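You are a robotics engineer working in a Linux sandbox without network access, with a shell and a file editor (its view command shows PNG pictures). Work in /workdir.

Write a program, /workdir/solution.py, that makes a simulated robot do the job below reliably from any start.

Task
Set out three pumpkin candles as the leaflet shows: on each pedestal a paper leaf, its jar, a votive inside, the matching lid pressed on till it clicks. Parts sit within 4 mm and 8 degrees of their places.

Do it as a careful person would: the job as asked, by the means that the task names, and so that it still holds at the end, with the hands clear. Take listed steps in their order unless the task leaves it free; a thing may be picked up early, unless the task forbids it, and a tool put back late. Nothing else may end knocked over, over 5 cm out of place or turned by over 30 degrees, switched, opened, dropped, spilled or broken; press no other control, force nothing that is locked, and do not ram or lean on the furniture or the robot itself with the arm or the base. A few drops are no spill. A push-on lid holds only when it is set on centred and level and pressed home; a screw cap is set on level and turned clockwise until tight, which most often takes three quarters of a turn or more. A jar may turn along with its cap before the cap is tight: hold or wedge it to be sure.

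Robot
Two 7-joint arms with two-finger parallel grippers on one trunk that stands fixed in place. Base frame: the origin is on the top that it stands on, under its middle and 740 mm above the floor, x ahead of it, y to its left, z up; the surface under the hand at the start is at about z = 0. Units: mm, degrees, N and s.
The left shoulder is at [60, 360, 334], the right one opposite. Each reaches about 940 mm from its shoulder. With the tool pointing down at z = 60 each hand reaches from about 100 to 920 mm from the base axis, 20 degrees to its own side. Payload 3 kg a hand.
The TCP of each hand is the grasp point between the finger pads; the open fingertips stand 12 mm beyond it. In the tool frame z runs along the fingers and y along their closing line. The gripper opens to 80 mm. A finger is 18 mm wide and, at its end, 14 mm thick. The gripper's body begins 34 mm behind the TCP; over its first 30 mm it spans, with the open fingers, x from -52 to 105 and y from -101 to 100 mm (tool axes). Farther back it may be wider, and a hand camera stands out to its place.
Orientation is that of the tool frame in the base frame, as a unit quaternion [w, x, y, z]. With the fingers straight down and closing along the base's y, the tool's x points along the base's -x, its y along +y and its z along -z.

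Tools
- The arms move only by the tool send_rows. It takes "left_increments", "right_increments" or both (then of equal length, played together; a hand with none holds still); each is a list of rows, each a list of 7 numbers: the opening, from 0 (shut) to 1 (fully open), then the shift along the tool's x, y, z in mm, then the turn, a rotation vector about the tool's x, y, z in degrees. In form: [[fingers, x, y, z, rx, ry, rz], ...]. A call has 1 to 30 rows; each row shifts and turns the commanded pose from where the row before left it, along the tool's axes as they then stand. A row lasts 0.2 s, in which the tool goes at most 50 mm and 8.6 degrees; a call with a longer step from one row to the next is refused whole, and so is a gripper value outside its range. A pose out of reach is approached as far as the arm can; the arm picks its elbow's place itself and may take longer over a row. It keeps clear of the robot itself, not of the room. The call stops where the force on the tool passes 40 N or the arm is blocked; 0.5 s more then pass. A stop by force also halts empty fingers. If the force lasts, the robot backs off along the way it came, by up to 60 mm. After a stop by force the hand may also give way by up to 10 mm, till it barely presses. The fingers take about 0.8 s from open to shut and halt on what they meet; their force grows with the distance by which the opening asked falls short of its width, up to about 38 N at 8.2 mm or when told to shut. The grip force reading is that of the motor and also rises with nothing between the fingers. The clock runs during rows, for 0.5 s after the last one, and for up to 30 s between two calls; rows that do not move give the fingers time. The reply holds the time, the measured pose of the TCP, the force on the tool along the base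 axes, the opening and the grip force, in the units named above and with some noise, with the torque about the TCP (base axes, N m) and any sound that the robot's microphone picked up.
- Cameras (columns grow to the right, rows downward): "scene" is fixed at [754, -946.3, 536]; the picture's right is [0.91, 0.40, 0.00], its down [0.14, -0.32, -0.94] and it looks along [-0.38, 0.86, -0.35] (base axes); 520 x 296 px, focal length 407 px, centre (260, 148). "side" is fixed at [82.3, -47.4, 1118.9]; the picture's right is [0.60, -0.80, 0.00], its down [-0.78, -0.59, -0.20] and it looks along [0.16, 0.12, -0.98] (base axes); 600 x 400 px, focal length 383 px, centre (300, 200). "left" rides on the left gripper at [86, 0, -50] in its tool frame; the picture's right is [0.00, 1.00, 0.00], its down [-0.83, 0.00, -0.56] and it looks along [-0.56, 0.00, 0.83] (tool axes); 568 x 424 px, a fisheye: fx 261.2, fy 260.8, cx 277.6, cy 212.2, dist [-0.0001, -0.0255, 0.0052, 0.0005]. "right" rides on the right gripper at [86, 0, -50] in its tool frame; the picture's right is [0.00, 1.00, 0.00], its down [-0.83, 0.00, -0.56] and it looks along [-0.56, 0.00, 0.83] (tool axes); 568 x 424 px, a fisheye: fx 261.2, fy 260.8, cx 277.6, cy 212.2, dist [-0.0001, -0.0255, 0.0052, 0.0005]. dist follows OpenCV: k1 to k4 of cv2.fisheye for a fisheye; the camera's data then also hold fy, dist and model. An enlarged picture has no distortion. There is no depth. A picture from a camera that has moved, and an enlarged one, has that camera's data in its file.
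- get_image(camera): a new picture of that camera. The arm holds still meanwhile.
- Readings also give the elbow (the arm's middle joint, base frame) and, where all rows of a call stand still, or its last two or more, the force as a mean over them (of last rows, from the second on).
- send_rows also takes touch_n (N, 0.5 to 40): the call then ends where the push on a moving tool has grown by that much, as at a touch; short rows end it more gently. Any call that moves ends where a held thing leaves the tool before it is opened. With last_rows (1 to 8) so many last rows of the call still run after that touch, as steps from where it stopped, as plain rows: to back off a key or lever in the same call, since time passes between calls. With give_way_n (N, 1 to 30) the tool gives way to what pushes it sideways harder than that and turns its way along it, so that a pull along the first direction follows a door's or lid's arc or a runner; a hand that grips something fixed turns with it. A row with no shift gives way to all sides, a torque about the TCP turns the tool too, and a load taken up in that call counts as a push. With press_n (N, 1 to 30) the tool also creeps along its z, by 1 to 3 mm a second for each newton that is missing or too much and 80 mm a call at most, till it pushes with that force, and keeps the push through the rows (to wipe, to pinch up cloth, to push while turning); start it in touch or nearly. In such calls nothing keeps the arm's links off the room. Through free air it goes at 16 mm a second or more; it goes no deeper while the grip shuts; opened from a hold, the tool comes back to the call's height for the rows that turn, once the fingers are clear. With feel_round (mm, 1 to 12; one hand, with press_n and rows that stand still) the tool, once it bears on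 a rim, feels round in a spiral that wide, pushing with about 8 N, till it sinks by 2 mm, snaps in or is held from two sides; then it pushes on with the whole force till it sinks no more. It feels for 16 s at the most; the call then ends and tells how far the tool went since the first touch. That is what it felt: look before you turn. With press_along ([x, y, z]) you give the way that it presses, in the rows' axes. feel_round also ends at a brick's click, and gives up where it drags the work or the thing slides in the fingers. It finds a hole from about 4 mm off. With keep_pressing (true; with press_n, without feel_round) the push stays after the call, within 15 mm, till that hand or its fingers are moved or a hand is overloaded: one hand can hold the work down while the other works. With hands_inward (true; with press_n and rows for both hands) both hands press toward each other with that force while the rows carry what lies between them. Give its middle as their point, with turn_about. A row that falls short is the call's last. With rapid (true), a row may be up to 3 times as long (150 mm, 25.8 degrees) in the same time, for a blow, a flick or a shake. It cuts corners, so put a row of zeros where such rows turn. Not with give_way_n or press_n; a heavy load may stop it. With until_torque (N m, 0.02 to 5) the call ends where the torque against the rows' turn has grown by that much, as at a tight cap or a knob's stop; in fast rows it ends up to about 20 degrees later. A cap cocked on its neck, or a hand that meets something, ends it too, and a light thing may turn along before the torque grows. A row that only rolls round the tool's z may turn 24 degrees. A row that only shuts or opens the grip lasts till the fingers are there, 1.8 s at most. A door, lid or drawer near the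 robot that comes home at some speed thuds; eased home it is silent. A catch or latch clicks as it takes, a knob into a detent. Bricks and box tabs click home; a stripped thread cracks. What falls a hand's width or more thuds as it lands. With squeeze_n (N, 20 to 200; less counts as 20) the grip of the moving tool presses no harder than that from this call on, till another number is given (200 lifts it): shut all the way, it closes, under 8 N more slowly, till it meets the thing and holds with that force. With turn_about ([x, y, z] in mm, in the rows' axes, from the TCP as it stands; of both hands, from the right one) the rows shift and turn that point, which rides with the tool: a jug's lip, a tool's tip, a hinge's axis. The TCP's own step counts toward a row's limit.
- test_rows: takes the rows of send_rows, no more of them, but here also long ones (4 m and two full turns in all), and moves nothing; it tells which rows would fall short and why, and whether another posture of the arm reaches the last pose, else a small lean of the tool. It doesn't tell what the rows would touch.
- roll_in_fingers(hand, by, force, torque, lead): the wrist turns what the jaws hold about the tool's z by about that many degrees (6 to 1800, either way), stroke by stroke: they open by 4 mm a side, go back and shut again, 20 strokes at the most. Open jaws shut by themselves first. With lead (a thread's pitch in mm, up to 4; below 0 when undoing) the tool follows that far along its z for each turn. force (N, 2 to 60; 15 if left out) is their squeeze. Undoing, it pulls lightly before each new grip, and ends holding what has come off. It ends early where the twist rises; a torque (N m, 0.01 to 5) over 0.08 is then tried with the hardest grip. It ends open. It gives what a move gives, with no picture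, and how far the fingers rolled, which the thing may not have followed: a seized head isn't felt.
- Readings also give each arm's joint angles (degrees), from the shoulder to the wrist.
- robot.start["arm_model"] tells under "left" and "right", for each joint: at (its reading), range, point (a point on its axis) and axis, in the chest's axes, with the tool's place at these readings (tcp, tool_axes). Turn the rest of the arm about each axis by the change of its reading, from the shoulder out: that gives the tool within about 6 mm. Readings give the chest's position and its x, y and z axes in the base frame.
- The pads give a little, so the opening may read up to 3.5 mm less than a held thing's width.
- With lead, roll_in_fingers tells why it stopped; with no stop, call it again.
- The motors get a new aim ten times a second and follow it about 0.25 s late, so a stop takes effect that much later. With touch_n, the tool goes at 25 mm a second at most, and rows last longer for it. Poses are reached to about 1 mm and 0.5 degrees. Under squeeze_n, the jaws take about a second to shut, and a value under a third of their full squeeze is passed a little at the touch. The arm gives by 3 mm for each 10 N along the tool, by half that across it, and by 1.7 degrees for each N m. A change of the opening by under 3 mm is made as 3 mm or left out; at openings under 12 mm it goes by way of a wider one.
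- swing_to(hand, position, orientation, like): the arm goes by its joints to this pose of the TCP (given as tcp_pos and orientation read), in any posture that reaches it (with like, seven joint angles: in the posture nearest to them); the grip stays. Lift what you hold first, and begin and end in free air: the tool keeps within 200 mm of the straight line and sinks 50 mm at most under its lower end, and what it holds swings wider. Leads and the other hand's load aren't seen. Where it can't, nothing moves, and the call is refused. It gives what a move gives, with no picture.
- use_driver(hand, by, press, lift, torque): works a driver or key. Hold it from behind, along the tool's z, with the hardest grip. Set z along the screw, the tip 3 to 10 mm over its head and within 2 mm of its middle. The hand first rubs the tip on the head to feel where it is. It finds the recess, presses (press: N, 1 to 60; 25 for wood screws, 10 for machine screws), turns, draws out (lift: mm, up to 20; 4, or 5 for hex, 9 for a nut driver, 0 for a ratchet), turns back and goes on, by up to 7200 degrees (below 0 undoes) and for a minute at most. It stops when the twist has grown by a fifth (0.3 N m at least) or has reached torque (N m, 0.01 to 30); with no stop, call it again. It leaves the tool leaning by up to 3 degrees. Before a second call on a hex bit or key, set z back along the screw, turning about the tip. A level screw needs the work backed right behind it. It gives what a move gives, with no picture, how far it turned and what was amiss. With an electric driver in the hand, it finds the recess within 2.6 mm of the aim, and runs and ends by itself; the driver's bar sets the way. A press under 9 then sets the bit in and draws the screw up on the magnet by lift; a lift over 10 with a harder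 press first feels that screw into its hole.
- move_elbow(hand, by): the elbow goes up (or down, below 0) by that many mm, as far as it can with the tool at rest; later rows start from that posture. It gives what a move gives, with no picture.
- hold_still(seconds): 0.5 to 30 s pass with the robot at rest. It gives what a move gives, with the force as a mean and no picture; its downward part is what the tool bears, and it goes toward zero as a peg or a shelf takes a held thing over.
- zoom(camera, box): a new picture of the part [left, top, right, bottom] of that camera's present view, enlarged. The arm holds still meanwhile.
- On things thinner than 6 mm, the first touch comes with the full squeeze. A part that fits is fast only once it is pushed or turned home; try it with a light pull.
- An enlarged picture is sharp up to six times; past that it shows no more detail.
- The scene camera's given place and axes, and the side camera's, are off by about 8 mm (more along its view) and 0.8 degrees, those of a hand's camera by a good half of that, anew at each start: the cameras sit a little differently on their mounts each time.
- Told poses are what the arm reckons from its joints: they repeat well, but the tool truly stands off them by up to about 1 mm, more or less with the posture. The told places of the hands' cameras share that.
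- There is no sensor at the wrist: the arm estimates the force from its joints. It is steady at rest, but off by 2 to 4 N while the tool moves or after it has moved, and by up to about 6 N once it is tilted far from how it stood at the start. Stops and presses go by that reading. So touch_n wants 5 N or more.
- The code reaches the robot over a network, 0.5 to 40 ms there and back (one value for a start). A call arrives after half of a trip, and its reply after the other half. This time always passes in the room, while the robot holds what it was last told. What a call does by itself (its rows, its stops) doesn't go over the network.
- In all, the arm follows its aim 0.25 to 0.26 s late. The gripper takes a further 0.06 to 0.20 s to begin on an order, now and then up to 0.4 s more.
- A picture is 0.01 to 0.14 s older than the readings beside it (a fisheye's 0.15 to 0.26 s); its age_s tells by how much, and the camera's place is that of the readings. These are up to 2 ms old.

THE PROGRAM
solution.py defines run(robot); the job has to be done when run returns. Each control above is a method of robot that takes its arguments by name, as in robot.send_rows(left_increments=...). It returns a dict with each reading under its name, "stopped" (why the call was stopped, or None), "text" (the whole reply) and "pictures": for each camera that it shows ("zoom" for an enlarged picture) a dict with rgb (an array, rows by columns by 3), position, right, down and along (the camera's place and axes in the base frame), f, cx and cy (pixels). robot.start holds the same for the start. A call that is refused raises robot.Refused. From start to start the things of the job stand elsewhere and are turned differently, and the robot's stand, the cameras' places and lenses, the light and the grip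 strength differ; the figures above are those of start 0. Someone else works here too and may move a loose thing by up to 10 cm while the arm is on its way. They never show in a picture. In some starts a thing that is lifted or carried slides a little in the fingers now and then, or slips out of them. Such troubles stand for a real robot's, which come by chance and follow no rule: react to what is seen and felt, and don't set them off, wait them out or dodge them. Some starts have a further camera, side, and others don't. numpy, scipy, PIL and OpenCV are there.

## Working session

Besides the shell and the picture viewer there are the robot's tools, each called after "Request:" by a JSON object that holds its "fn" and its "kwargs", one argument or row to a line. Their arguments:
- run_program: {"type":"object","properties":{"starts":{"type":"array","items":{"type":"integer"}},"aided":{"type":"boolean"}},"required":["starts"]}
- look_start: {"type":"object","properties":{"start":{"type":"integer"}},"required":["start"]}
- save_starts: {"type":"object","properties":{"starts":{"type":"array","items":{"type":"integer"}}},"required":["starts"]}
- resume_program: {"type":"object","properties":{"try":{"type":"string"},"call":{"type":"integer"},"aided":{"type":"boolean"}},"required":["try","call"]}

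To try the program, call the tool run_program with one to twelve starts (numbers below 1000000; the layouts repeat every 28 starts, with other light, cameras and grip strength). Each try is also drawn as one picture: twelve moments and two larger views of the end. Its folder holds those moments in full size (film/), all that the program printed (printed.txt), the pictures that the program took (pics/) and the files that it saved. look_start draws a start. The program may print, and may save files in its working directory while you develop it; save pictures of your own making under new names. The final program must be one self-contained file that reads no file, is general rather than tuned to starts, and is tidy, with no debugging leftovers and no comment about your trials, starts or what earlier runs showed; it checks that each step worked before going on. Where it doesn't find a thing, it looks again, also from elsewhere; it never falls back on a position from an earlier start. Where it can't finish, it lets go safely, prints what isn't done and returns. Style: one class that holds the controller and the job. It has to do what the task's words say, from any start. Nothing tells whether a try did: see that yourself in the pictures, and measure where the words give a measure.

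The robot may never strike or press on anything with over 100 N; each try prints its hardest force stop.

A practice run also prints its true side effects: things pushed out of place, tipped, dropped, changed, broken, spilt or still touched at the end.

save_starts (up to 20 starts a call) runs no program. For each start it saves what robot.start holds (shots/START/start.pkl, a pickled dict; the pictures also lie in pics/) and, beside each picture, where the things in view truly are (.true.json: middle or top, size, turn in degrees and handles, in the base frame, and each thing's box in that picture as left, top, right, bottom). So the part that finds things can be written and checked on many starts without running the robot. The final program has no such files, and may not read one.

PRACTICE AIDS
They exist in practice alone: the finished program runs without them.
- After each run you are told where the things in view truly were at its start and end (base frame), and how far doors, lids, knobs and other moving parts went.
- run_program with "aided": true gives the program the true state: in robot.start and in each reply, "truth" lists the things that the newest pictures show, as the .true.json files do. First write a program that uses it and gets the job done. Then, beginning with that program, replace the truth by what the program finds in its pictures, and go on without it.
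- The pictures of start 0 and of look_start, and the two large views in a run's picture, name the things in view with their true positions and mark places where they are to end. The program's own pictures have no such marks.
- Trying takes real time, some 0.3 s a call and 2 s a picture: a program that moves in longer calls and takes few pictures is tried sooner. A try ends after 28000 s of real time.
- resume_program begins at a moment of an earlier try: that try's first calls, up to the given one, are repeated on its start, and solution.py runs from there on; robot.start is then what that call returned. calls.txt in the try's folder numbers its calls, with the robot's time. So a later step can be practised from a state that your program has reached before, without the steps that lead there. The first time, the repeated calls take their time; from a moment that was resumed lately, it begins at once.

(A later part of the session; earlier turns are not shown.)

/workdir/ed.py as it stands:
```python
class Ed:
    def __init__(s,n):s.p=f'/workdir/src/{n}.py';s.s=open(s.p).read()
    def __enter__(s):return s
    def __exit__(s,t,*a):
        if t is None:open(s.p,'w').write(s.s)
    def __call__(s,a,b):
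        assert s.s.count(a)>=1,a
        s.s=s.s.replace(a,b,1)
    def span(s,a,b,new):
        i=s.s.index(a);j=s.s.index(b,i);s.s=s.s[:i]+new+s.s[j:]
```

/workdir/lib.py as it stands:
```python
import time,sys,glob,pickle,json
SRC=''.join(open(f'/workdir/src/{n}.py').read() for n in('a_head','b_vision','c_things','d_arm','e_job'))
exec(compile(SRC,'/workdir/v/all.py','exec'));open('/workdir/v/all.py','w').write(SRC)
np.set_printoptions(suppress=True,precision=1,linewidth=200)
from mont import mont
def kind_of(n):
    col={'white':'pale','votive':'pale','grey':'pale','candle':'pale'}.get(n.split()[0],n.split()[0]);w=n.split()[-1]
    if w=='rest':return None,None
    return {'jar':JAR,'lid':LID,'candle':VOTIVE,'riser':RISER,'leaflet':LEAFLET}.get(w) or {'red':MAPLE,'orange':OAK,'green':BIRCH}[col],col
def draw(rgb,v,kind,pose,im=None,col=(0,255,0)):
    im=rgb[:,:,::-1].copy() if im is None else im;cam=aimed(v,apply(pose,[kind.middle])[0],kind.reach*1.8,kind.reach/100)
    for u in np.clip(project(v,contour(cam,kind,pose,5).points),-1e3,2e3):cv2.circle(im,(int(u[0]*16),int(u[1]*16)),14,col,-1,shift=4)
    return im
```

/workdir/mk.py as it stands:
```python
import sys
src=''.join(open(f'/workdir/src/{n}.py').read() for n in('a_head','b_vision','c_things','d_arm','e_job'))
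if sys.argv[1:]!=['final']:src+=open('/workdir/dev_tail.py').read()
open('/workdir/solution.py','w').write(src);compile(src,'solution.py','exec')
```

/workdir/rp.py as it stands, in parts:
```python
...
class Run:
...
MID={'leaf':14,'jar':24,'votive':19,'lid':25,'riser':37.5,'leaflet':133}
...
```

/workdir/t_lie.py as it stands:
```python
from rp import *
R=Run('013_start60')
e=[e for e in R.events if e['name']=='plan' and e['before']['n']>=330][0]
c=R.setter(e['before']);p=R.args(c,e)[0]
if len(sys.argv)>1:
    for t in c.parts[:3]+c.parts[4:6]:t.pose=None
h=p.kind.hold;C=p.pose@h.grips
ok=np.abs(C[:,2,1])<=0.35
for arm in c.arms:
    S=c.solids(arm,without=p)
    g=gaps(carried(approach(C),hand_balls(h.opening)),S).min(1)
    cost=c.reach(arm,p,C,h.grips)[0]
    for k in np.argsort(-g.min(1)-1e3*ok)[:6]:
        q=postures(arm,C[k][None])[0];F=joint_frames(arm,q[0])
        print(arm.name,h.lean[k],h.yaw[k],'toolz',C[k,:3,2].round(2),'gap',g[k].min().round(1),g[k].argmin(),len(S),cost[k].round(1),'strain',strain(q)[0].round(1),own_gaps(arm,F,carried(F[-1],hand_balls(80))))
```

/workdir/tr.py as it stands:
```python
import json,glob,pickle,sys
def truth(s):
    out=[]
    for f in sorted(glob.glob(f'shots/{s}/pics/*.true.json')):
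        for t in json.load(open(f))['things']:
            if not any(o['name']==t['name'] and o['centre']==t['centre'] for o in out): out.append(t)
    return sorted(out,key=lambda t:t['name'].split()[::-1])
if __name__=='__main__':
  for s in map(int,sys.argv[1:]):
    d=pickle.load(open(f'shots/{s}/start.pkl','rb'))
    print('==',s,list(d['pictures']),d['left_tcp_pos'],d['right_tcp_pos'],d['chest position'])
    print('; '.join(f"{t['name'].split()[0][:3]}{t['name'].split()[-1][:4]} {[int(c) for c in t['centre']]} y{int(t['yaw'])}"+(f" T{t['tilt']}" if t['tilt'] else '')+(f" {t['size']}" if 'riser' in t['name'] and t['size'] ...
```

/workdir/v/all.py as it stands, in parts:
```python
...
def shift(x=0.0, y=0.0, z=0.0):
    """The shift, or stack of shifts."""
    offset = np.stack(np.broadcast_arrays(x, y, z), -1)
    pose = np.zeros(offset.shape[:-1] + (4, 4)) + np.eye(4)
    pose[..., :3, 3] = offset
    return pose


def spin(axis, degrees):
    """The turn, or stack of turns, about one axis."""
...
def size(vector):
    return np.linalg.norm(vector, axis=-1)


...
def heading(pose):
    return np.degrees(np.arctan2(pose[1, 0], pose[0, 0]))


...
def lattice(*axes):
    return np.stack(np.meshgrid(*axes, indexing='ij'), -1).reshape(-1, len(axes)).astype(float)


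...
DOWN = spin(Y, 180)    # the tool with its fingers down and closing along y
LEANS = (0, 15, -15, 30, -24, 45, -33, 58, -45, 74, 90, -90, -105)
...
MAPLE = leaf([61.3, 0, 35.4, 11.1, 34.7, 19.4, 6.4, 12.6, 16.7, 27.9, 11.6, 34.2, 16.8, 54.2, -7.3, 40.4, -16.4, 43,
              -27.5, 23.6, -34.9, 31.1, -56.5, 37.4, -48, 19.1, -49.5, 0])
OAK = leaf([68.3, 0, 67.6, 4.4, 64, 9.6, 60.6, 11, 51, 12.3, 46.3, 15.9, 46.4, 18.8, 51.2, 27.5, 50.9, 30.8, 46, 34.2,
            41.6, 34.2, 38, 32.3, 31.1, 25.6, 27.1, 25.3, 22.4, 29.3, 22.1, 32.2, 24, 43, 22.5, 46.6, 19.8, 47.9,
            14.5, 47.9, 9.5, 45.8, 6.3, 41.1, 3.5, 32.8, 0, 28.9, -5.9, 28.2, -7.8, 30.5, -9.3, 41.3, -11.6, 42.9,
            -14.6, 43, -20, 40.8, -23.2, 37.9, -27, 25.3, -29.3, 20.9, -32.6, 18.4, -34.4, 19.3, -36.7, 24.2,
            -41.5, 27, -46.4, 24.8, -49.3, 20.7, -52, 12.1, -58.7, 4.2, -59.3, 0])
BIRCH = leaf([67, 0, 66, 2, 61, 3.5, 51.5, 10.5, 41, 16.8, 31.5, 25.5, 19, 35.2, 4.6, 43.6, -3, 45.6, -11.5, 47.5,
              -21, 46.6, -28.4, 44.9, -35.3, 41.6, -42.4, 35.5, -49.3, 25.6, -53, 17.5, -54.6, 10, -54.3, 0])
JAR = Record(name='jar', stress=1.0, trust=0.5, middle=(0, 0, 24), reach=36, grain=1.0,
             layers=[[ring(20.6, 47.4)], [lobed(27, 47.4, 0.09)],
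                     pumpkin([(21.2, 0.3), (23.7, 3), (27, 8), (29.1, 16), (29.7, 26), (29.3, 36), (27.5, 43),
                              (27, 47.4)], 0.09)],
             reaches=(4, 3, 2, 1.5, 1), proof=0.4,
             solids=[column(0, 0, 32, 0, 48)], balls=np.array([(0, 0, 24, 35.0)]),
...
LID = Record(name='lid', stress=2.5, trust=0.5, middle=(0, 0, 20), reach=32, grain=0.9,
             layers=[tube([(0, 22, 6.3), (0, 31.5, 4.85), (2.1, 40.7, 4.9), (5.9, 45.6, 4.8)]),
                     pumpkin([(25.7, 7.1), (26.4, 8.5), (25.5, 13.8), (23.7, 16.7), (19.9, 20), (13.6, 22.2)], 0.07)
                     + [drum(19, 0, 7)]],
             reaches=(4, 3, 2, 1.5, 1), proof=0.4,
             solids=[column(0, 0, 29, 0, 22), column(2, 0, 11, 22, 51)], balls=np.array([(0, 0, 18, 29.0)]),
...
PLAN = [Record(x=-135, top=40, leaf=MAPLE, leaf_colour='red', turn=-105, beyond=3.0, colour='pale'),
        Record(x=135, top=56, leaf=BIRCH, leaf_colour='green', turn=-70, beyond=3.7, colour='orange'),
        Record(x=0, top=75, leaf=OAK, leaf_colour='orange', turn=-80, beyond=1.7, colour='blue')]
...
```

View /workdir/v/a.png

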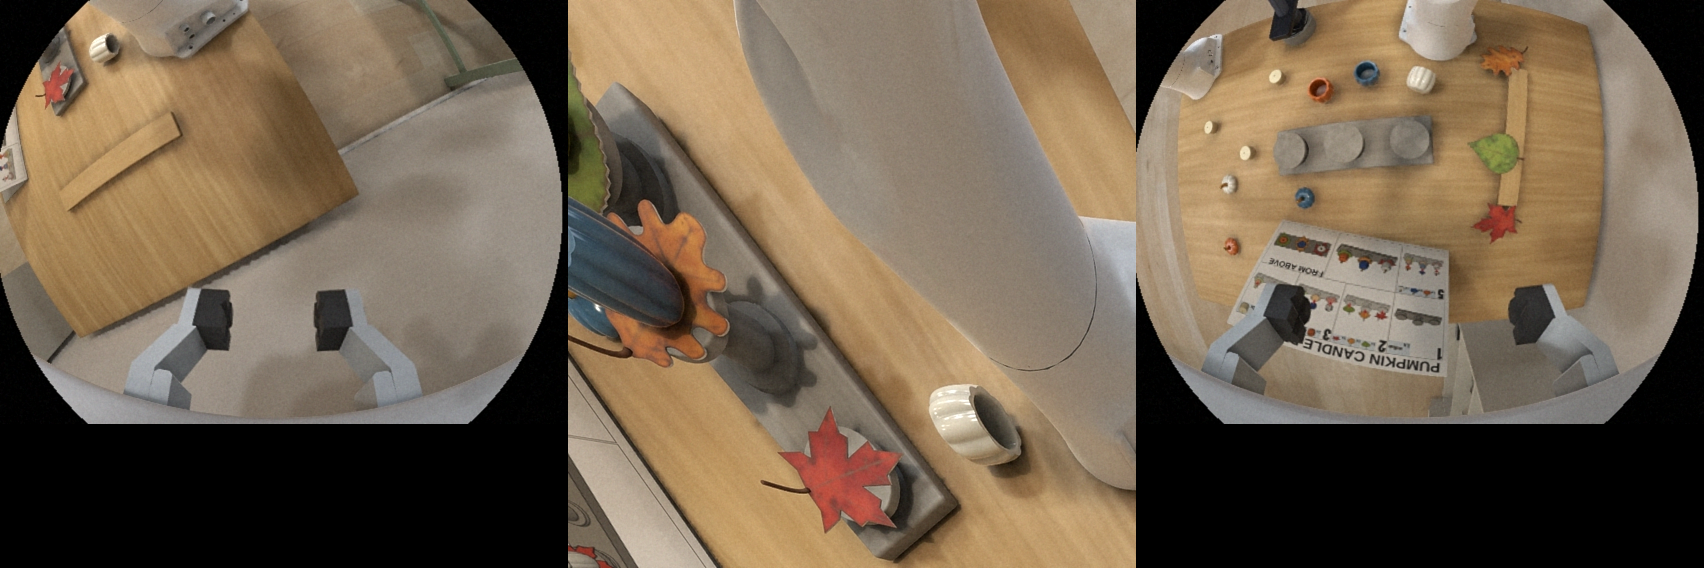

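```bash
cd /workdir && python - <<'E'
from ed import Ed
with Ed('c_things') as r:
    r.span("LEANS = (0","FINGERTIPS =",'''LEANS = (0, 15, -15, 30, -24, 45, -33, 58, -45, 74, 90)
BY_THE_FOOT = [(lean, 3) for lean in (90, 100, -90, -95, -100, -105)]    # for what lies on its side


def hold(x, tip, width, squeeze, leans, more=(), askew=0.0, behind=0.0):
    """Grips with the fingertips tip mm above the thing's foot, from all sides and at these leans,
    which raise the camera when above zero; more lists further pairs of lean and tip.  askew is the
    cost of closing along x instead of y, behind that of having the camera on the side of -x."""
    stances = np.array([(lean, tip) for lean in leans] + list(more))
    stance, yaw = lattice(range(len(stances)), range(0, 360, 18)).T
    lean, tip = stances[stance.astype(int)].T
    angle = np.radians(lean)
    grips = shift(x, 0, tip + 12 * np.abs(np.cos(angle)) + 9 * np.abs(np.sin(angle))) @ spin(Z, yaw) @ spin(Y, lean) @ DOWN
    cost = (lean / 30) ** 2 + 0.3 * (lean < 0) + askew * np.sin(np.radians(yaw)) ** 2 + behind * (np.abs(yaw - 180) > 90)
    return Record(grips=grips, stance=stance, yaw=yaw, cost=cost, width=width, squeeze=squeeze,
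                  opening=min(80, width + 28))


''')
    r("hold=hold(0, 20, 57.5, 20, LEANS))","hold=hold(0, 20, 57.5, 20, LEANS, BY_THE_FOOT))")
    r("hold=hold(0, 19.5, 36, 20, LEANS))","hold=hold(0, 19.5, 36, 20, LEANS, BY_THE_FOOT[::2]))")
    r("200, LEANS[:11], askew","200, LEANS, askew")
with Ed('e_job') as r:
    r("(hold.lean[:, None] == hold.lean)","(hold.stance[:, None] == hold.stance)")
E
sed -i 's/h.lean\[k\]/h.stance[k]/' t_lie.py; python t_lie.py; python t_plan.py 4 32 | uniq
```

```text
left 13.0 342.0 toolz [-0.   0.1 -1. ] gap 8.7 40 59 inf strain 4.5 [ 53.8 -37.1]
left 13.0 0.0 toolz [-0.1 -0.2 -1. ] gap 4.3 0 59 inf strain 4.2 [ 47.2 -16.1]
left 14.0 342.0 toolz [-0.1  0.1 -1. ] gap 0.7 40 59 inf strain 4.3 [61.7 -7.4]
left 14.0 0.0 toolz [-0.2 -0.2 -0.9] gap -0.8 39 59 inf strain 3.9 [85.8 12.9]
left 15.0 342.0 toolz [-0.2  0.1 -1. ] gap -7.5 40 59 inf strain 4.3 [68.2 23.3]
left 15.0 0.0 toolz [-0.3 -0.1 -0.9] gap -8.7 39 59 inf strain 4.3 [103.4  40.4]
right 13.0 342.0 toolz [-0.   0.1 -1. ] gap 6.5 15 59 inf strain 0.8 [423.9 -36.2]
right 13.0 0.0 toolz [-0.1 -0.2 -1. ] gap 4.3 0 59 inf strain 1.2 [447.  -15.3]
right 14.0 342.0 toolz [-0.1  0.1 -1. ] gap 0.7 40 59 inf strain 0.8 [422.3  -6.6]
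right 14.0 0.0 toolz [-0.2 -0.2 -0.9] gap -0.8 39 59 inf strain 1.1 [447.5  13.8]
right 15.0 342.0 toolz [-0.2  0.1 -1. ] gap -7.5 40 59 inf strain 0.8 [421.2  24.2]
right 15.0 0.0 toolz [-0.3 -0.1 -0.9] gap -8.7 39 59 inf strain 1.1 [448.   41.3]
== 4 All three candles are set out.
   whiJ:r95/22>> redL:l15/1+1 greL:l15/1+1 oraL:l30/3+1 whiJ:l45/7+4 oraJ:r0/1+0 bluJ:r15/1+1 votV:r0/1+3 votV:l15/1+2 votV:l15/1+2 whiL:r0/1+1 oraL:r0/1+0 bluL:l15/1+1 | cpu 16 robot 312 swings 77
== 32 All three candles are set out.
   whiJ:r95/22>> redL:l15/1+1 greL:l15/1+1 oraL:l30/3+1 whiJ:l45/7+4 oraJ:r0/1+0 bluJ:r15/1+1 votV:r0/1+3 votV:l15/1+2 votV:l15/1+2 whiL:r0/1+1 oraL:r0/1+0 bluL:l15/1+1 | cpu 16 robot 312 swings 77
```

```bash
cd /workdir && python mk.py && cat > sc.py <<'E'
"""end state of aided runs against the goal"""
from rp import *
def score(name):
    R=Run(name);T={}
    for n,k,r in R.log[-3:]:
        for t in r.get('truth',[]):
            T[t['name']+(str(np.round(np.array(t['centre'][:2])/30)) if 'votive' in t['name'] else '')]=t
    ri=T['grey candle riser'];Rz=shift(*ri['centre'][:2])@spin(Z,ri['yaw']);o=[];bad=0
    for p,col in zip(PLAN,('white','orange','blue')):
        for kind,nme,z in((p.leaf,p.leaf_colour+' ',0),(JAR,col+' pumpkin jar',1),(LID,col+' jar lid',42)):
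            t=next((t for n,t in T.items() if n.startswith(nme) and kind_of(t['name'])[0] is kind),None)
            if t is None:o.append('?');continue
            G=Rz@shift(p.x,0,p.top+z)
            if z==0:G=G@spin(Z,p.turn)@shift(p.beyond+{id(MAPLE):.6,id(OAK):-.8,id(BIRCH):1}[id(kind)])
            d=np.array(t['centre'])-G[:3,3]-[0,0,MID[kind.name]];per=360/len(kind.turns);y=(t['yaw']-heading(G)+per/2)%per-per/2
            w=size(d)>3.5 or abs(y)>6.5 or t['tilt']>3;bad+=w
            o.append(f"{size(d):.1f}/{abs(y):.0f}"+('!' if w else ''))
        o.append('|')
    print(R.dir[5:],' '.join(o),f"t={R.log[-1][2].get('time_s',0):.0f}")
for n in sys.argv[1:]:
    for d in sorted(glob.glob(f'runs/{n}*')):
        try:score(d)
        except Exception as x:print(d,'ERR',repr(x))
E
```

```text
(no output)
```

Request:
{"fn": "run_program", "kwargs": {
  "starts": [88,103,85,89,93,99,108,106],
  "aided": true
}}

```text
start 88: the program ran to its end; ended at 372 s after 292 calls; force stops 0; side effects: none; picture: runs/014_start88/film.png
truly, at the start (base frame, mm): grey candle riser middle [335.0, 156.0, 38.0], turned -88.0 degrees; red maple paper leaf middle [521.0, 490.0, 23.0], turned -81.0 degrees; white pumpkin jar middle [194.0, 316.0, 29.0], turned -70.0 degrees; votive candle middle [332.0, -124.0, 19.0], turned -72.0 degrees; orange oak paper leaf middle [113.0, 518.0, 24.0], turned -63.0 degrees; blue pumpkin jar middle [172.0, 197.0, 24.0], turned -48.0 degrees; votive candle middle [144.0, -39.0, 19.0], turned 28.0 degrees; green birch paper leaf middle [350.0, 482.0, 26.0], turned -105.0 degrees; orange pumpkin jar middle [202.0, 88.0, 24.0], turned 112.0 degrees; votive candle middle [241.0, -271.0, 19.0], turned 112.0 degrees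; white jar lid middle [409.0, -205.0, 25.0], turned -34.0 degrees; blue jar lid middle [454.0, 37.0, 25.0], turned -39.0 degrees; orange jar lid middle [586.0, -223.0, 25.0], turned 161.0 degrees; candle leaflet middle [641.0, 156.0, 133.0], turned -101.0 degrees
truly, at the end (base frame, mm): grey candle riser middle [335.0, 156.0, 38.0], turned -88.0 degrees; red maple paper leaf middle [325.0, 291.0, 54.0], turned 168.0 degrees; white pumpkin jar middle [194.0, 316.0, 29.0], turned -70.0 degrees; votive candle middle [333.0, 156.0, 101.0], turned -37.0 degrees; orange oak paper leaf middle [333.0, 155.0, 89.0], turned -167.0 degrees; blue pumpkin jar middle [334.0, 156.0, 100.0], turned 21.0 degrees; votive candle middle [144.0, -39.0, 19.0], turned 28.0 degrees; green birch paper leaf middle [337.0, 20.0, 70.0], turned -158.0 degrees; orange pumpkin jar middle [340.0, 23.0, 81.0], turned 165.0 degrees; votive candle middle [339.0, 24.0, 82.0], turned 140.0 degrees; white jar lid middle [409.0, -205.0, 25.0], turned -34.0 degrees; blue jar lid middle [334.0, 156.0, 142.0], turned -87.0 degrees; orange jar lid middle [340.0, 23.0, 123.0], turned -86.0 degrees
white jar: no grip reaches it
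white jar: no grip reaches it
white jar: no grip reaches it
white jar: no grip reaches it
white jar: no grip reaches it
white jar: no grip reaches it
white jar: no grip reaches it
white jar: no grip reaches it
white jar: no grip reaches it
white jar: no grip reaches it
white jar: no grip reaches it
white jar: no grip reaches it
white jar: no grip reaches it
white jar: no grip reaches it
white jar: no grip reaches it
white jar: no grip reaches it
white jar: no grip reaches it
Not done: white jar, votive for the white jar, white lid

start 103: the program ran to its end; ended at 1001 s after 780 calls; force stops 0; side effects: none; picture: runs/014_start103/film.png
truly, at the start (base frame, mm): grey candle riser middle [217.0, 241.0, 38.0], turned -87.0 degrees; red maple paper leaf middle [517.0, 612.0, 24.0], turned 145.0 degrees; white pumpkin jar middle [132.0, -129.0, 24.0], turned 64.0 degrees; votive candle middle [416.0, -189.0, 19.0], turned -120.0 degrees; orange oak paper leaf middle [106.0, 518.0, 22.0], turned -9.0 degrees; blue pumpkin jar middle [364.0, 301.0, 24.0], turned 113.0 degrees; votive candle middle [415.0, -53.0, 19.0], turned 84.0 degrees; green birch paper leaf middle [319.0, 585.0, 26.0], turned 96.0 degrees; orange pumpkin jar middle [62.0, 208.0, 24.0], turned 177.0 degrees; votive candle middle [79.0, 50.0, 19.0], turned -99.0 degrees; white jar lid middle [333.0, -86.0, 25.0], turned 55.0 degrees; blue jar lid middle [180.0, -234.0, 25.0], turned 137.0 degrees; orange jar lid middle [360.0, 77.0, 25.0], turned 40.0 degrees; candle leaflet middle [556.0, 217.0, 133.0], turned -89.0 degrees; leaf rest middle [329.0, 539.0, 8.0], turned -80.0 degrees
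truly, at the end (base frame, mm): grey candle riser middle [217.0, 241.0, 38.0], turned -87.0 degrees; red maple paper leaf middle [541.0, -280.0, 14.0], turned -90.0 degrees; white pumpkin jar middle [132.0, -129.0, 24.0], turned 64.0 degrees; votive candle middle [221.0, 105.0, 82.0], turned -69.0 degrees; orange oak paper leaf middle [216.0, 242.0, 89.0], turned -166.0 degrees; blue pumpkin jar middle [215.0, 240.0, 100.0], turned -162.0 degrees; votive candle middle [214.0, 238.0, 101.0], turned 146.0 degrees; green birch paper leaf middle [219.0, 104.0, 70.0], turned -157.0 degrees; orange pumpkin jar middle [222.0, 104.0, 81.0], turned 165.0 degrees; votive candle middle [222.0, -40.0, 19.0], turned -98.0 degrees; white jar lid middle [333.0, -86.0, 25.0], turned 55.0 degrees; blue jar lid middle [215.0, 240.0, 142.0], turned -86.0 degrees; orange jar lid middle [222.0, 104.0, 123.0], turned -86.0 degrees
red leaf: no clear route
red leaf: the hand met something on its way down
orange leaf: the way down is not clear
orange leaf: the orange leaf sits 6.1 mm and 1 degrees off
red leaf: it cannot be set down from this grip
red leaf: it cannot be set down from this grip
red leaf: it cannot be set down from this grip
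red leaf: it cannot be set down from this grip
red leaf: it cannot be set down from this grip
red leaf: it cannot be set down from this grip
red leaf: it cannot be set down from this grip
red leaf: it cannot be set down from this grip
red leaf: it cannot be set down from this grip
red leaf: it cannot be set down from this grip
red leaf: it slipped out of the fingers
red leaf: it cannot be set down from this grip
red leaf: it cannot be set down from this grip
red leaf: it cannot be set down from this grip
red leaf: it cannot be set down from this grip
red leaf: it cannot be set down from this grip
red leaf: it cannot be set down from this grip
red leaf: it cannot be set down from this grip
red leaf: it cannot be set down from this grip
red leaf: it cannot be set down from this grip
red leaf: it cannot be set down from this grip
orange jar: the way down is not clear
blue jar: the blue jar sits 7.3 mm and 3 degrees off
blue jar: the blue jar sits 3.0 mm and 2 degrees off
blue jar: the blue jar sits 5.9 mm and 2 degrees off
blue jar: the blue jar sits 5.1 mm and 0 degrees off
Not done: red leaf, white jar, votive for the white jar, white lid

start 85: the program ran to its end; ended at 561 s after 430 calls; force stops 0; side effects: none; picture: runs/014_start85/film.png
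truly, at the start (base frame, mm): grey candle riser middle [345.0, 130.0, 38.0], turned -90.0 degrees; red maple paper leaf middle [662.0, 466.0, 25.0], turned -126.0 degrees; white pumpkin jar middle [192.0, 102.0, 24.0], turned 104.0 degrees; votive candle middle [380.0, -149.0, 19.0], turned -17.0 degrees; orange oak paper leaf middle [227.0, 406.0, 14.0], turned -8.0 degrees; blue pumpkin jar middle [148.0, 222.0, 24.0], turned -103.0 degrees; votive candle middle [334.0, -244.0, 19.0], turned -124.0 degrees; green birch paper leaf middle [441.0, 550.0, 14.0], turned 156.0 degrees; orange pumpkin jar middle [485.0, 193.0, 24.0], turned 49.0 degrees; votive candle middle [163.0, -28.0, 19.0], turned 150.0 degrees; white jar lid middle [652.0, -217.0, 25.0], turned 86.0 degrees; blue jar lid middle [463.0, -2.0, 25.0], turned 159.0 degrees; orange jar lid middle [499.0, -95.0, 25.0], turned 86.0 degrees; candle leaflet middle [674.0, 136.0, 133.0], turned -93.0 degrees; leaf rest middle [460.0, 457.0, 8.0], turned -88.0 degrees
truly, at the end (base frame, mm): grey candle riser middle [345.0, 130.0, 38.0], turned -90.0 degrees; red maple paper leaf middle [341.0, 265.0, 54.0], turned 166.0 degrees; white pumpkin jar middle [343.0, 266.0, 65.0], turned -160.0 degrees; votive candle middle [343.0, 267.0, 66.0], turned 22.0 degrees; orange oak paper leaf middle [344.0, 130.0, 89.0], turned -170.0 degrees; blue pumpkin jar middle [345.0, 130.0, 100.0], turned -90.0 degrees; votive candle middle [342.0, -6.0, 82.0], turned -77.0 degrees; green birch paper leaf middle [338.0, -7.0, 70.0], turned -160.0 degrees; orange pumpkin jar middle [343.0, -6.0, 81.0], turned 55.0 degrees; votive candle middle [344.0, 130.0, 101.0], turned 156.0 degrees; white jar lid middle [343.0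, 266.0, 107.0], turned -90.0 degrees; blue jar lid middle [345.0, 130.0, 142.0], turned -89.0 degrees; orange jar lid middle [343.0, -6.0, 123.0], turned -90.0 degrees
orange leaf: it is not held as it should be
orange leaf: it is not held as it should be
All three candles are set out.

start 89: the program ran to its end; ended at 513 s after 420 calls; force stops 0; side effects: none; picture: runs/014_start89/film.png
truly, at the start (base frame, mm): grey candle riser middle [434.0, 125.0, 38.0], turned -82.0 degrees; red maple paper leaf middle [476.0, 525.0, 25.0], turned 99.0 degrees; white pumpkin jar middle [237.0, 307.0, 24.0], turned -51.0 degrees; votive candle middle [409.0, -135.0, 19.0], turned 2.0 degrees; orange oak paper leaf middle [144.0, 562.0, 30.0], turned -83.0 degrees; blue pumpkin jar middle [263.0, 181.0, 24.0], turned -118.0 degrees; votive candle middle [291.0, 23.0, 19.0], turned 153.0 degrees; green birch paper leaf middle [298.0, 496.0, 30.0], turned -91.0 degrees; orange pumpkin jar middle [166.0, 174.0, 24.0], turned -24.0 degrees; votive candle middle [373.0, -215.0, 19.0], turned -145.0 degrees; white jar lid middle [285.0, -186.0, 25.0], turned -36.0 degrees; blue jar lid middle [102.0, -20.0, 25.0], turned -32.0 degrees; orange jar lid middle [587.0, -169.0, 25.0], turned -153.0 degrees; candle leaflet middle [675.0, 201.0, 133.0], turned -87.0 degrees
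truly, at the end (base frame, mm): grey candle riser middle [434.0, 125.0, 38.0], turned -82.0 degrees; red maple paper leaf middle [411.0, 259.0, 54.0], turned 174.0 degrees; white pumpkin jar middle [415.0, 257.0, 65.0], turned -80.0 degrees; votive candle middle [453.0, -9.0, 82.0], turned 44.0 degrees; orange oak paper leaf middle [433.0, 125.0, 89.0], turned -161.0 degrees; blue pumpkin jar middle [434.0, 126.0, 100.0], turned 170.0 degrees; votive candle middle [414.0, 258.0, 66.0], turned -123.0 degrees; green birch paper leaf middle [449.0, -11.0, 70.0], turned -152.0 degrees; orange pumpkin jar middle [454.0, -8.0, 81.0], turned -118.0 degrees; votive candle middle [434.0, 128.0, 101.0], turned -75.0 degrees; white jar lid middle [415.0, 257.0, 107.0], turned -81.0 degrees; blue jar lid middle [434.0, 126.0, 142.0], turned -82.0 degrees; orange jar lid middle [454.0, -8.0, 123.0], turned -80.0 degrees
white jar: the white jar sits 3.3 mm and 1 degrees off
white lid: the fingers did not close on it
white lid: the white lid is not where it was
All three candles are set out.

start 93: the program ran to its end; ended at 479 s after 388 calls; force stops 0; side effects: none; picture: runs/014_start93/film.png
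truly, at the start (base frame, mm): grey candle riser middle [297.0, 199.0, 38.0], turned -94.0 degrees; red maple paper leaf middle [536.0, 613.0, 23.0], turned 111.0 degrees; white pumpkin jar middle [267.0, 446.0, 24.0], turned 37.0 degrees; votive candle middle [453.0, -227.0, 19.0], turned 103.0 degrees; orange oak paper leaf middle [157.0, 690.0, 24.0], turned 94.0 degrees; blue pumpkin jar middle [272.0, -187.0, 24.0], turned -170.0 degrees; votive candle middle [419.0, 56.0, 19.0], turned -47.0 degrees; green birch paper leaf middle [318.0, 693.0, 14.0], turned -65.0 degrees; orange pumpkin jar middle [44.0, 196.0, 24.0], turned -41.0 degrees; votive candle middle [409.0, 198.0, 19.0], turned 16.0 degrees; white jar lid middle [37.0, 100.0, 25.0], turned -129.0 degrees; blue jar lid middle [396.0, -99.0, 25.0], turned -164.0 degrees; orange jar lid middle [291.0, -67.0, 25.0], turned 149.0 degrees; candle leaflet middle [597.0, 219.0, 133.0], turned -96.0 degrees
truly, at the end (base frame, mm): grey candle riser middle [297.0, 199.0, 38.0], turned -94.0 degrees; red maple paper leaf middle [302.0, 334.0, 54.0], turned 163.0 degrees; white pumpkin jar middle [306.0, 334.0, 65.0], turned -21.0 degrees; votive candle middle [288.0, 64.0, 82.0], turned 162.0 degrees; orange oak paper leaf middle [298.0, 199.0, 89.0], turned -173.0 degrees; blue pumpkin jar middle [298.0, 201.0, 100.0], turned -57.0 degrees; votive candle middle [298.0, 202.0, 101.0], turned 60.0 degrees; green birch paper leaf middle [283.0, 63.0, 70.0], turned -164.0 degrees; orange pumpkin jar middle [288.0, 64.0, 81.0], turned -166.0 degrees; votive candle middle [306.0, 333.0, 66.0], turned -29.0 degrees; white jar lid middle [306.0, 334.0, 107.0], turned -93.0 degrees; blue jar lid middle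 [298.0, 201.0, 142.0], turned -93.0 degrees; orange jar lid middle [288.0, 64.0, 123.0], turned -94.0 degrees
All three candles are set out.

start 99: the program ran to its end; ended at 702 s after 532 calls; force stops 0; side effects: none; picture: runs/014_start99/film.png
truly, at the start (base frame, mm): grey candle riser middle [241.0, 177.0, 38.0], turned 85.0 degrees; red maple paper leaf middle [383.0, 609.0, 30.0], turned -168.0 degrees; white pumpkin jar middle [48.0, 206.0, 24.0], turned -96.0 degrees; votive candle middle [63.0, 82.0, 19.0], turned -162.0 degrees; orange oak paper leaf middle [70.0, 526.0, 26.0], turned 148.0 degrees; blue pumpkin jar middle [160.0, -185.0, 24.0], turned -102.0 degrees; votive candle middle [397.0, 288.0, 19.0], turned 93.0 degrees; green birch paper leaf middle [233.0, 595.0, 30.0], turned 106.0 degrees; orange pumpkin jar middle [412.0, 404.0, 24.0], turned 116.0 degrees; votive candle middle [378.0, -217.0, 19.0], turned 158.0 degrees; white jar lid middle [445.0, 158.0, 25.0], turned -7.0 degrees; blue jar lid middle [442.0, -81.0, 25.0], turned -76.0 degrees; orange jar lid middle [369.0, 16.0, 25.0], turned 167.0 degrees; candle leaflet middle [617.0, 234.0, 133.0], turned -85.0 degrees
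truly, at the end (base frame, mm): grey candle riser middle [241.0, 177.0, 38.0], turned 85.0 degrees; red maple paper leaf middle [233.0, 42.0, 54.0], turned -20.0 degrees; white pumpkin jar middle [230.0, 45.0, 65.0], turned -58.0 degrees; votive candle middle [253.0, 317.0, 82.0], turned 126.0 degrees; orange oak paper leaf middle [240.0, 176.0, 89.0], turned 5.0 degrees; blue pumpkin jar middle [240.0, 181.0, 100.0], turned -131.0 degrees; votive candle middle [241.0, 181.0, 101.0], turned 91.0 degrees; green birch paper leaf middle [257.0, 315.0, 70.0], turned 15.0 degrees; orange pumpkin jar middle [252.0, 317.0, 81.0], turned -171.0 degrees; votive candle middle [231.0, 44.0, 66.0], turned -133.0 degrees; white jar lid middle [230.0, 45.0, 107.0], turned 85.0 degrees; blue jar lid middle [240.0, 181.0, 142.0], turned 86.0 degrees; orange jar lid middle [252.0, 317.0, 123.0], turned 97.0 degrees
green leaf: it is not held as it should be
green leaf: it is not held as it should be
white jar: the way down is not clear
orange jar: the orange jar sits 3.3 mm and 4 degrees off
orange jar: the orange jar sits 3.7 mm and 2 degrees off
All three candles are set out.

start 108: the program ran to its end; ended at 537 s after 436 calls; force stops 0; side effects: none; picture: runs/014_start108/film.png
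truly, at the start (base frame, mm): grey candle riser middle [321.0, 168.0, 38.0], turned -92.0 degrees; red maple paper leaf middle [518.0, 559.0, 20.0], turned 91.0 degrees; white pumpkin jar middle [173.0, 258.0, 24.0], turned -65.0 degrees; votive candle middle [141.0, -62.0, 19.0], turned 157.0 degrees; orange oak paper leaf middle [158.0, 621.0, 23.0], turned 40.0 degrees; blue pumpkin jar middle [439.0, 180.0, 24.0], turned 126.0 degrees; votive candle middle [446.0, -195.0, 19.0], turned -5.0 degrees; green birch paper leaf middle [310.0, 510.0, 30.0], turned -102.0 degrees; orange pumpkin jar middle [484.0, 371.0, 24.0], turned -158.0 degrees; votive candle middle [133.0, 28.0, 19.0], turned -66.0 degrees; white jar lid middle [672.0, -109.0, 25.0], turned 167.0 degrees; blue jar lid middle [445.0, 61.0, 25.0], turned 83.0 degrees; orange jar lid middle [458.0, -47.0, 25.0], turned -116.0 degrees; candle leaflet middle [651.0, 161.0, 133.0], turned -95.0 degrees
truly, at the end (base frame, mm): grey candle riser middle [321.0, 168.0, 38.0], turned -92.0 degrees; red maple paper leaf middle [321.0, 303.0, 54.0], turned 163.0 degrees; white pumpkin jar middle [324.0, 303.0, 65.0], turned -19.0 degrees; votive candle middle [325.0, 165.0, 101.0], turned 176.0 degrees; orange oak paper leaf middle [323.0, 165.0, 89.0], turned -174.0 degrees; blue pumpkin jar middle [326.0, 164.0, 100.0], turned 120.0 degrees; votive candle middle [325.0, 302.0, 66.0], turned 45.0 degrees; green birch paper leaf middle [313.0, 31.0, 70.0], turned -162.0 degrees; orange pumpkin jar middle [318.0, 32.0, 81.0], turned 126.0 degrees; votive candle middle [318.0, 30.0, 82.0], turned -152.0 degrees; white jar lid middle [672.0, -109.0, 25.0], turned 167.0 degrees; blue jar lid middle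 [326.0, 164.0, 142.0], turned -96.0 degrees; orange jar lid middle [318.0, 32.0, 123.0], turned -90.0 degrees
white jar: the white jar sits 2.4 mm and 4 degrees off
white lid: it lies otherwise than it seemed
white lid: it lies otherwise than it seemed
white lid: it lies otherwise than it seemed
white lid: it lies otherwise than it seemed
white lid: it lies otherwise than it seemed
white lid: it lies otherwise than it seemed
white lid: it lies otherwise than it seemed
white lid: it lies otherwise than it seemed
white lid: it lies otherwise than it seemed
white lid: it lies otherwise than it seemed
white lid: it lies otherwise than it seemed
white lid: it lies otherwise than it seemed
white lid: it lies otherwise than it seemed
white lid: it lies otherwise than it seemed
Not done: white lid

start 106: the program ran to its end; ended at 727 s after 590 calls; force stops 0; side effects: none; picture: runs/014_start106/film.png
truly, at the start (base frame, mm): grey candle riser middle [347.0, 56.0, 38.0], turned -89.0 degrees; red maple paper leaf middle [548.0, 463.0, 23.0], turned -176.0 degrees; white pumpkin jar middle [211.0, 14.0, 24.0], turned -26.0 degrees; votive candle middle [471.0, 62.0, 19.0], turned 88.0 degrees; orange oak paper leaf middle [183.0, 479.0, 25.0], turned 65.0 degrees; blue pumpkin jar middle [110.0, 94.0, 24.0], turned 72.0 degrees; votive candle middle [366.0, -377.0, 19.0], turned 144.0 degrees; green birch paper leaf middle [362.0, 418.0, 30.0], turned -95.0 degrees; orange pumpkin jar middle [109.0, 221.0, 24.0], turned -130.0 degrees; votive candle middle [196.0, -146.0, 19.0], turned 9.0 degrees; white jar lid middle [461.0, -185.0, 25.0], turned 108.0 degrees; blue jar lid middle [429.0, -286.0, 25.0], turned -142.0 degrees; orange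 jar lid middle [509.0, -53.0, 25.0], turned -5.0 degrees; candle leaflet middle [664.0, 107.0, 133.0], turned -86.0 degrees
truly, at the end (base frame, mm): grey candle riser middle [347.0, 56.0, 38.0], turned -89.0 degrees; red maple paper leaf middle [343.0, 193.0, 54.0], turned 166.0 degrees; white pumpkin jar middle [346.0, 195.0, 65.0], turned 57.0 degrees; votive candle middle [347.0, 193.0, 66.0], turned 78.0 degrees; orange oak paper leaf middle [348.0, 57.0, 89.0], turned -169.0 degrees; blue pumpkin jar middle [344.0, 61.0, 100.0], turned 58.0 degrees; votive candle middle [346.0, -79.0, 82.0], turned -152.0 degrees; green birch paper leaf middle [345.0, -79.0, 70.0], turned -159.0 degrees; orange pumpkin jar middle [347.0, -77.0, 81.0], turned -89.0 degrees; votive candle middle [344.0, 62.0, 101.0], turned 35.0 degrees; white jar lid middle [346.0, 195.0, 107.0], turned -87.0 degrees; blue jar lid middle [344.0, 61.0, 142.0], turned -89.0 degrees; orange jar lid middle [347.0, -77.0, 123.0], turned -88.0 degrees
orange leaf: the orange leaf is not where it was
orange jar: the way down is not clear
orange jar: the orange jar sits 2.9 mm and 4 degrees off
blue jar: the fingers did not close on it
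blue jar: the blue jar is not where it was
blue jar: the blue jar sits 2.6 mm and 1 degrees off
blue jar: the blue jar sits 5.3 mm and 2 degrees off
blue jar: the blue jar sits 7.7 mm and 2 degrees off
blue jar: the blue jar sits 6.1 mm and 1 degrees off
white lid: it did not click
All three candles are set out.
```

```bash
cd /workdir; python sc.py 014; python t_pl.py 014_start106 014_start99 014_start108 014_start103 | grep -E "jar|lid"
```

```text
014_start103 738.0/102! 512.4/7! 484.9/142! | 0.8/0 3.0/0 3.0/1 | 1.2/1 2.2/3 2.2/1 | t=0
014_start106 2.2/0 4.2/2! 4.2/2! | 1.7/0 3.1/0 3.1/1 | 2.2/0 5.8/3! 5.8/0! | t=0
014_start108 1.6/0 1.7/1 544.3/101! | 1.3/0 2.0/2 2.0/2 | 4.1/2! 6.4/4! 6.4/4! | t=0
014_start85 1.1/1 2.2/2 2.2/0 | 2.6/0 2.2/1 2.2/0 | 0.2/0 0.0/0 0.0/1 | t=0
014_start88 1.9/1 143.2/18! 508.8/54! | 1.8/0 1.9/1 1.9/2 | 1.4/1 1.0/1 1.0/1 | t=0
014_start89 0.7/1 1.7/2 1.7/1 | 0.4/0 1.4/0 1.4/2 | 0.3/1 1.0/0 1.0/0 | t=0
014_start93 1.3/2 0.5/1 0.5/1 | 0.1/0 0.5/0 0.5/0 | 1.9/1 2.2/1 2.2/1 | t=0
014_start99 0.8/0 2.6/1 2.6/0 | 2.3/0 5.6/4! 5.6/12! | 2.2/0 4.1/0! 4.1/1! | t=0
06  194 r paljar lean  0 yaw   36 grip[  0.5 -0.5  0.1 y -0.7 t  0/0] tool [0.4 0.5 0.1] true-goal   0.2 -0.8  0.0 y -0.4  (neg) seen [ 0.5  1.6 -0.4] 
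06  229 r orajar lean 33 yaw  126 grip[  1.8 -0.0  0.2 y -3.4 t  0/0] tool [ 0.4 -0.2  0.5] true-goal   0.8  0.2  0.0 y -3.4  (neg) seen [-2.7  1.   4.2] the oran
06  254 r orajar lean  0 yaw   18 grip[ -0.0  0.6  0.1 y  0.6 t  0/0] tool [-0.1 -0.1 -0.2] true-goal   0.8  0.2  0.0 y  0.6  (neg) seen [-2.1  0.5 -1.2] 
06  299 r blujar lean  1 yaw  126 grip[  2.1 -2.2  2.1 y -1.4 t  1/0] tool [-0.2 -0.2  2.3] true-goal   2.5 -1.8  0.0 y -1.4  (neg) seen [-1.9  1.8 -1.3] the blue
06  324 r blujar lean  9 yaw  128 grip[  1.3 -1.7  2.7 y -3.8 t  9/0] tool [0.  0.3 4. ] true-goal   4.5 -3.8  0.0 y -4.4  (neg) seen [-4.1  3.4  2.2] the blue
06  349 r blujar lean 10 yaw  128 grip[  1.4 -1.3  2.8 y -3.6 t 10/0] tool [0.3 0.3 4.3] true-goal   6.5 -4.8  0.0 y -3.4  (neg) seen [-6.   4.8  2.3] the blue
06  374 r blujar lean  9 yaw  128 grip[  1.5 -1.6  2.7 y -2.6 t  9/0] tool [-0.7  0.   4. ] true-goal   5.5 -3.8  0.0 y -3.4  (neg) seen [-5.1  3.4  1.2] the blue
06  399 r blujar lean  9 yaw  128 grip[  1.9 -1.9  1.8 y -3.8 t  9/0] tool [-0.3  0.2  3. ] true-goal   2.5 -2.8  0.0 y -3.4  (neg) seen [-2.4  2.1  4.6] 
06  506 r pallid lean  8 yaw -179 grip[ -0.4 -2.8  1.8 y -2.6 t  8/0] tool [0.5 3.9 3.5] true-goal  -0.6 -3.5 -1.0 y -2.4  (neg) seen [ 2.1  4.6 -0. ] it did n
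06  531 r pallid lean  0 yaw -180 grip[  0.6  0.6 -1.3 y -2.5 t  0/0] tool [ 0.7  1.2 -1.2] true-goal  -0.1  0.1  0.0 y -2.4  (neg) seen [0.6 1.1 2.8] 
06  556 r oralid lean 15 yaw -180 grip[  0.6 -0.3 -0.1 y -1.2 t  0/0] tool [ 0.5  0.7 -0. ] true-goal   0.6 -1.4  0.0 y -1.4  (neg) seen [-1.8  2.2  2.1] 
06  581 r blulid lean 15 yaw -180 grip[  0.9 -1.4 -0.4 y -0.5 t  0/0] tool [ 0.8  0.2 -0.2] true-goal  -0.0 -1.1  0.0 y -0.4  (neg) seen [ 0.1  1.3 -1.4] 
99  240 l paljar lean 45 yaw  -90 grip[ -0.3 -0.9  0.1 y -0.8 t  0/0] tool [-0.4 -0.2 -0.2] true-goal   0.4 -0.9  0.0 y -0.7  (neg) seen [-0.   0.8  1.1] 
99  268 r orajar lean 15 yaw   55 grip[  1.8 -1.1  1.6 y  2.6 t  1/0] tool [-0.3  0.4  1.4] true-goal   2.6 -0.9  0.0 y  3.3  (neg) seen [-2.6  2.1 -3.7] the oran
99  299 r orajar lean 25 yaw   69 grip[ -0.9 -0.8 -4.4 y  1.7 t 11/0] tool [-0.4  0.5 -1.3] true-goal   2.6 -1.9  0.0 y  2.3  (neg) seen [-2.3  2.8 -1.5] the oran
99  330 r orajar lean 15 yaw   73 grip[  2.8 -0.7  1.2 y -0.3 t  1/0] tool [ 0.3 -0.1  1.2] true-goal   2.6  0.1  0.0 y  0.3  (neg) seen [-2.5  0.9 -0.1] 
99  358 l blujar lean 30 yaw  -54 grip[  1.2 -1.9 -0.0 y  0.4 t  0/0] tool [-0.3 -0.3 -0.1] true-goal   1.5 -1.4  0.0 y  0.3  (neg) seen [-1.   0.2 -1.6] 
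99  467 r pallid lean  0 yaw   -0 grip[  0.4 -0.1  0.1 y  0.1 t  0/0] tool [ 0.2  0.6 -0.2] true-goal  -0.3 -0.2  0.0 y  0.3  (neg) seen [-0.4  0.6 -0.4] 
99  493 r oralid lean 15 yaw   18 grip[  0.8 -2.7 -1.0 y-10.6 t  0/3] tool [ 2.6  1.5 -0.9] true-goal  -1.5 -4.3  0.0 y-11.7  (neg) seen [2.  4.4 9.8] 
99  522 r blulid lean  0 yaw -180 grip[  0.4  0.3 -0.5 y -1.6 t  0/0] tool [-0.1  0.7 -0.2] true-goal  -0.0  0.0  0.0 y -0.7  (neg) seen [-0.6  0.8 -0.1] 
08  154 r paljar lean 24 yaw  108 grip[  2.2 -0.5 -0.4 y  3.2 t  0/0] tool [-0.2  0.1  0.1] true-goal   2.3 -0.7 -0.0 y  3.2  (neg) seen [-1.9 -1.5 -3.9] the whit
08  179 r paljar lean  0 yaw   72 grip[  0.7 -1.0  0.0 y -1.0 t  0/0] tool [ 0.   0.6 -0.2] true-goal   1.3 -1.7 -0.0 y -0.8  (neg) seen [-0.6 -0.1  0.1] 
08  208 l orajar lean  0 yaw  -54 grip[  0.3 -0.8 -0.3 y -1.7 t  0/0] tool [-0.1 -0.1  0.2] true-goal  -0.2 -0.6 -0.0 y -1.8  (neg) seen [ 0.4 -1.6  1.4] 
08  234 l blujar lean 15 yaw  -54 grip[  0.9 -0.4 -0.0 y -0.9 t  0/0] tool [ 0.4 -0.2  0.1] true-goal   0.0 -0.6 -0.0 y -0.8  (neg) seen [ 0.2 -1.3 -1.4] 
08  355 r oralid lean  0 yaw -180 grip[  0.2 -1.2 -0.3 y -1.9 t  0/0] tool [ 0.6  0.5 -0.1] true-goal  -1.0 -1.3 -0.0 y -1.8  (neg) seen [0.8 0.  0.9] 
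08  380 r blulid lean 15 yaw  -18 grip[ -0.3  1.6 -1.8 y  3.1 t  0/5] tool [ 0.6  1.9 -0.8] true-goal  -3.9  2.5 -0.0 y  4.2  (neg) seen [ 3.8 -4.3 -2.8] 
03  486 l orajar lean 45 yaw -126 grip[  0.4  1.0 -0.2 y  0.0 t  0/0] tool [0.3 0.4 0.1] true-goal   0.8  0.3 -0.1 y  0.1  (neg) seen [-0.9 -0.4 -1. ] 
03  514 r blujar lean 25 yaw   55 grip[  2.7 -0.9 -2.5 y  1.2 t 10/0] tool [ 0.2 -0.1 -0.6] true-goal   4.4 -2.9 -0.1 y  2.1  (neg) seen [-6.3  3.6 -2.9] the blue
03  543 r blujar lean 25 yaw   53 grip[  0.7 -1.0 -2.0 y -0.6 t 10/0] tool [-0.6  0.4 -0.4] true-goal   1.4  0.1 -0.1 y -0.9  (neg) seen [-3.   0.2 -1.5] the blue
03  572 r blujar lean 25 yaw   55 grip[  0.1  0.2 -2.5 y -3.3 t 10/0] tool [-0.1  0.4 -0.1] true-goal   3.4 -2.9 -0.1 y -2.9  (neg) seen [-5.1  2.9  1.8] the blue
03  601 r blujar lean 26 yaw   54 grip[  0.5  0.0 -3.2 y -1.5 t 11/0] tool [0.  0.5 0. ] true-goal   2.4 -2.9 -0.1 y -0.9  (neg) seen [-4.3  2.7 -0.4] the blue
03  630 r blujar lean 25 yaw   55 grip[  1.9 -0.8 -2.4 y  2.1 t 10/0] tool [ 0.7  0.2 -2.4] true-goal   0.4 -0.9 -0.1 y  2.1  (neg) seen [-2.3  1.  -4.7] 
03  714 l oralid lean 15 yaw   -0 grip[ -0.4  3.0  0.2 y -0.7 t  0/0] tool [ 0.2 -0.2 -0. ] true-goal  -0.4  3.2 -0.1 y -0.9  (neg) seen [-1.3 -3.4 -0.8] 
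03  768 r blulid lean 30 yaw   -0 grip[  0.1 -0.1  0.1 y -1.0 t  0/0] tool [-0.3  0.6  0.1] true-goal  -0.0 -0.1 -0.1 y -0.9  (neg) seen [-1.7  0.8 -0.6] 
```

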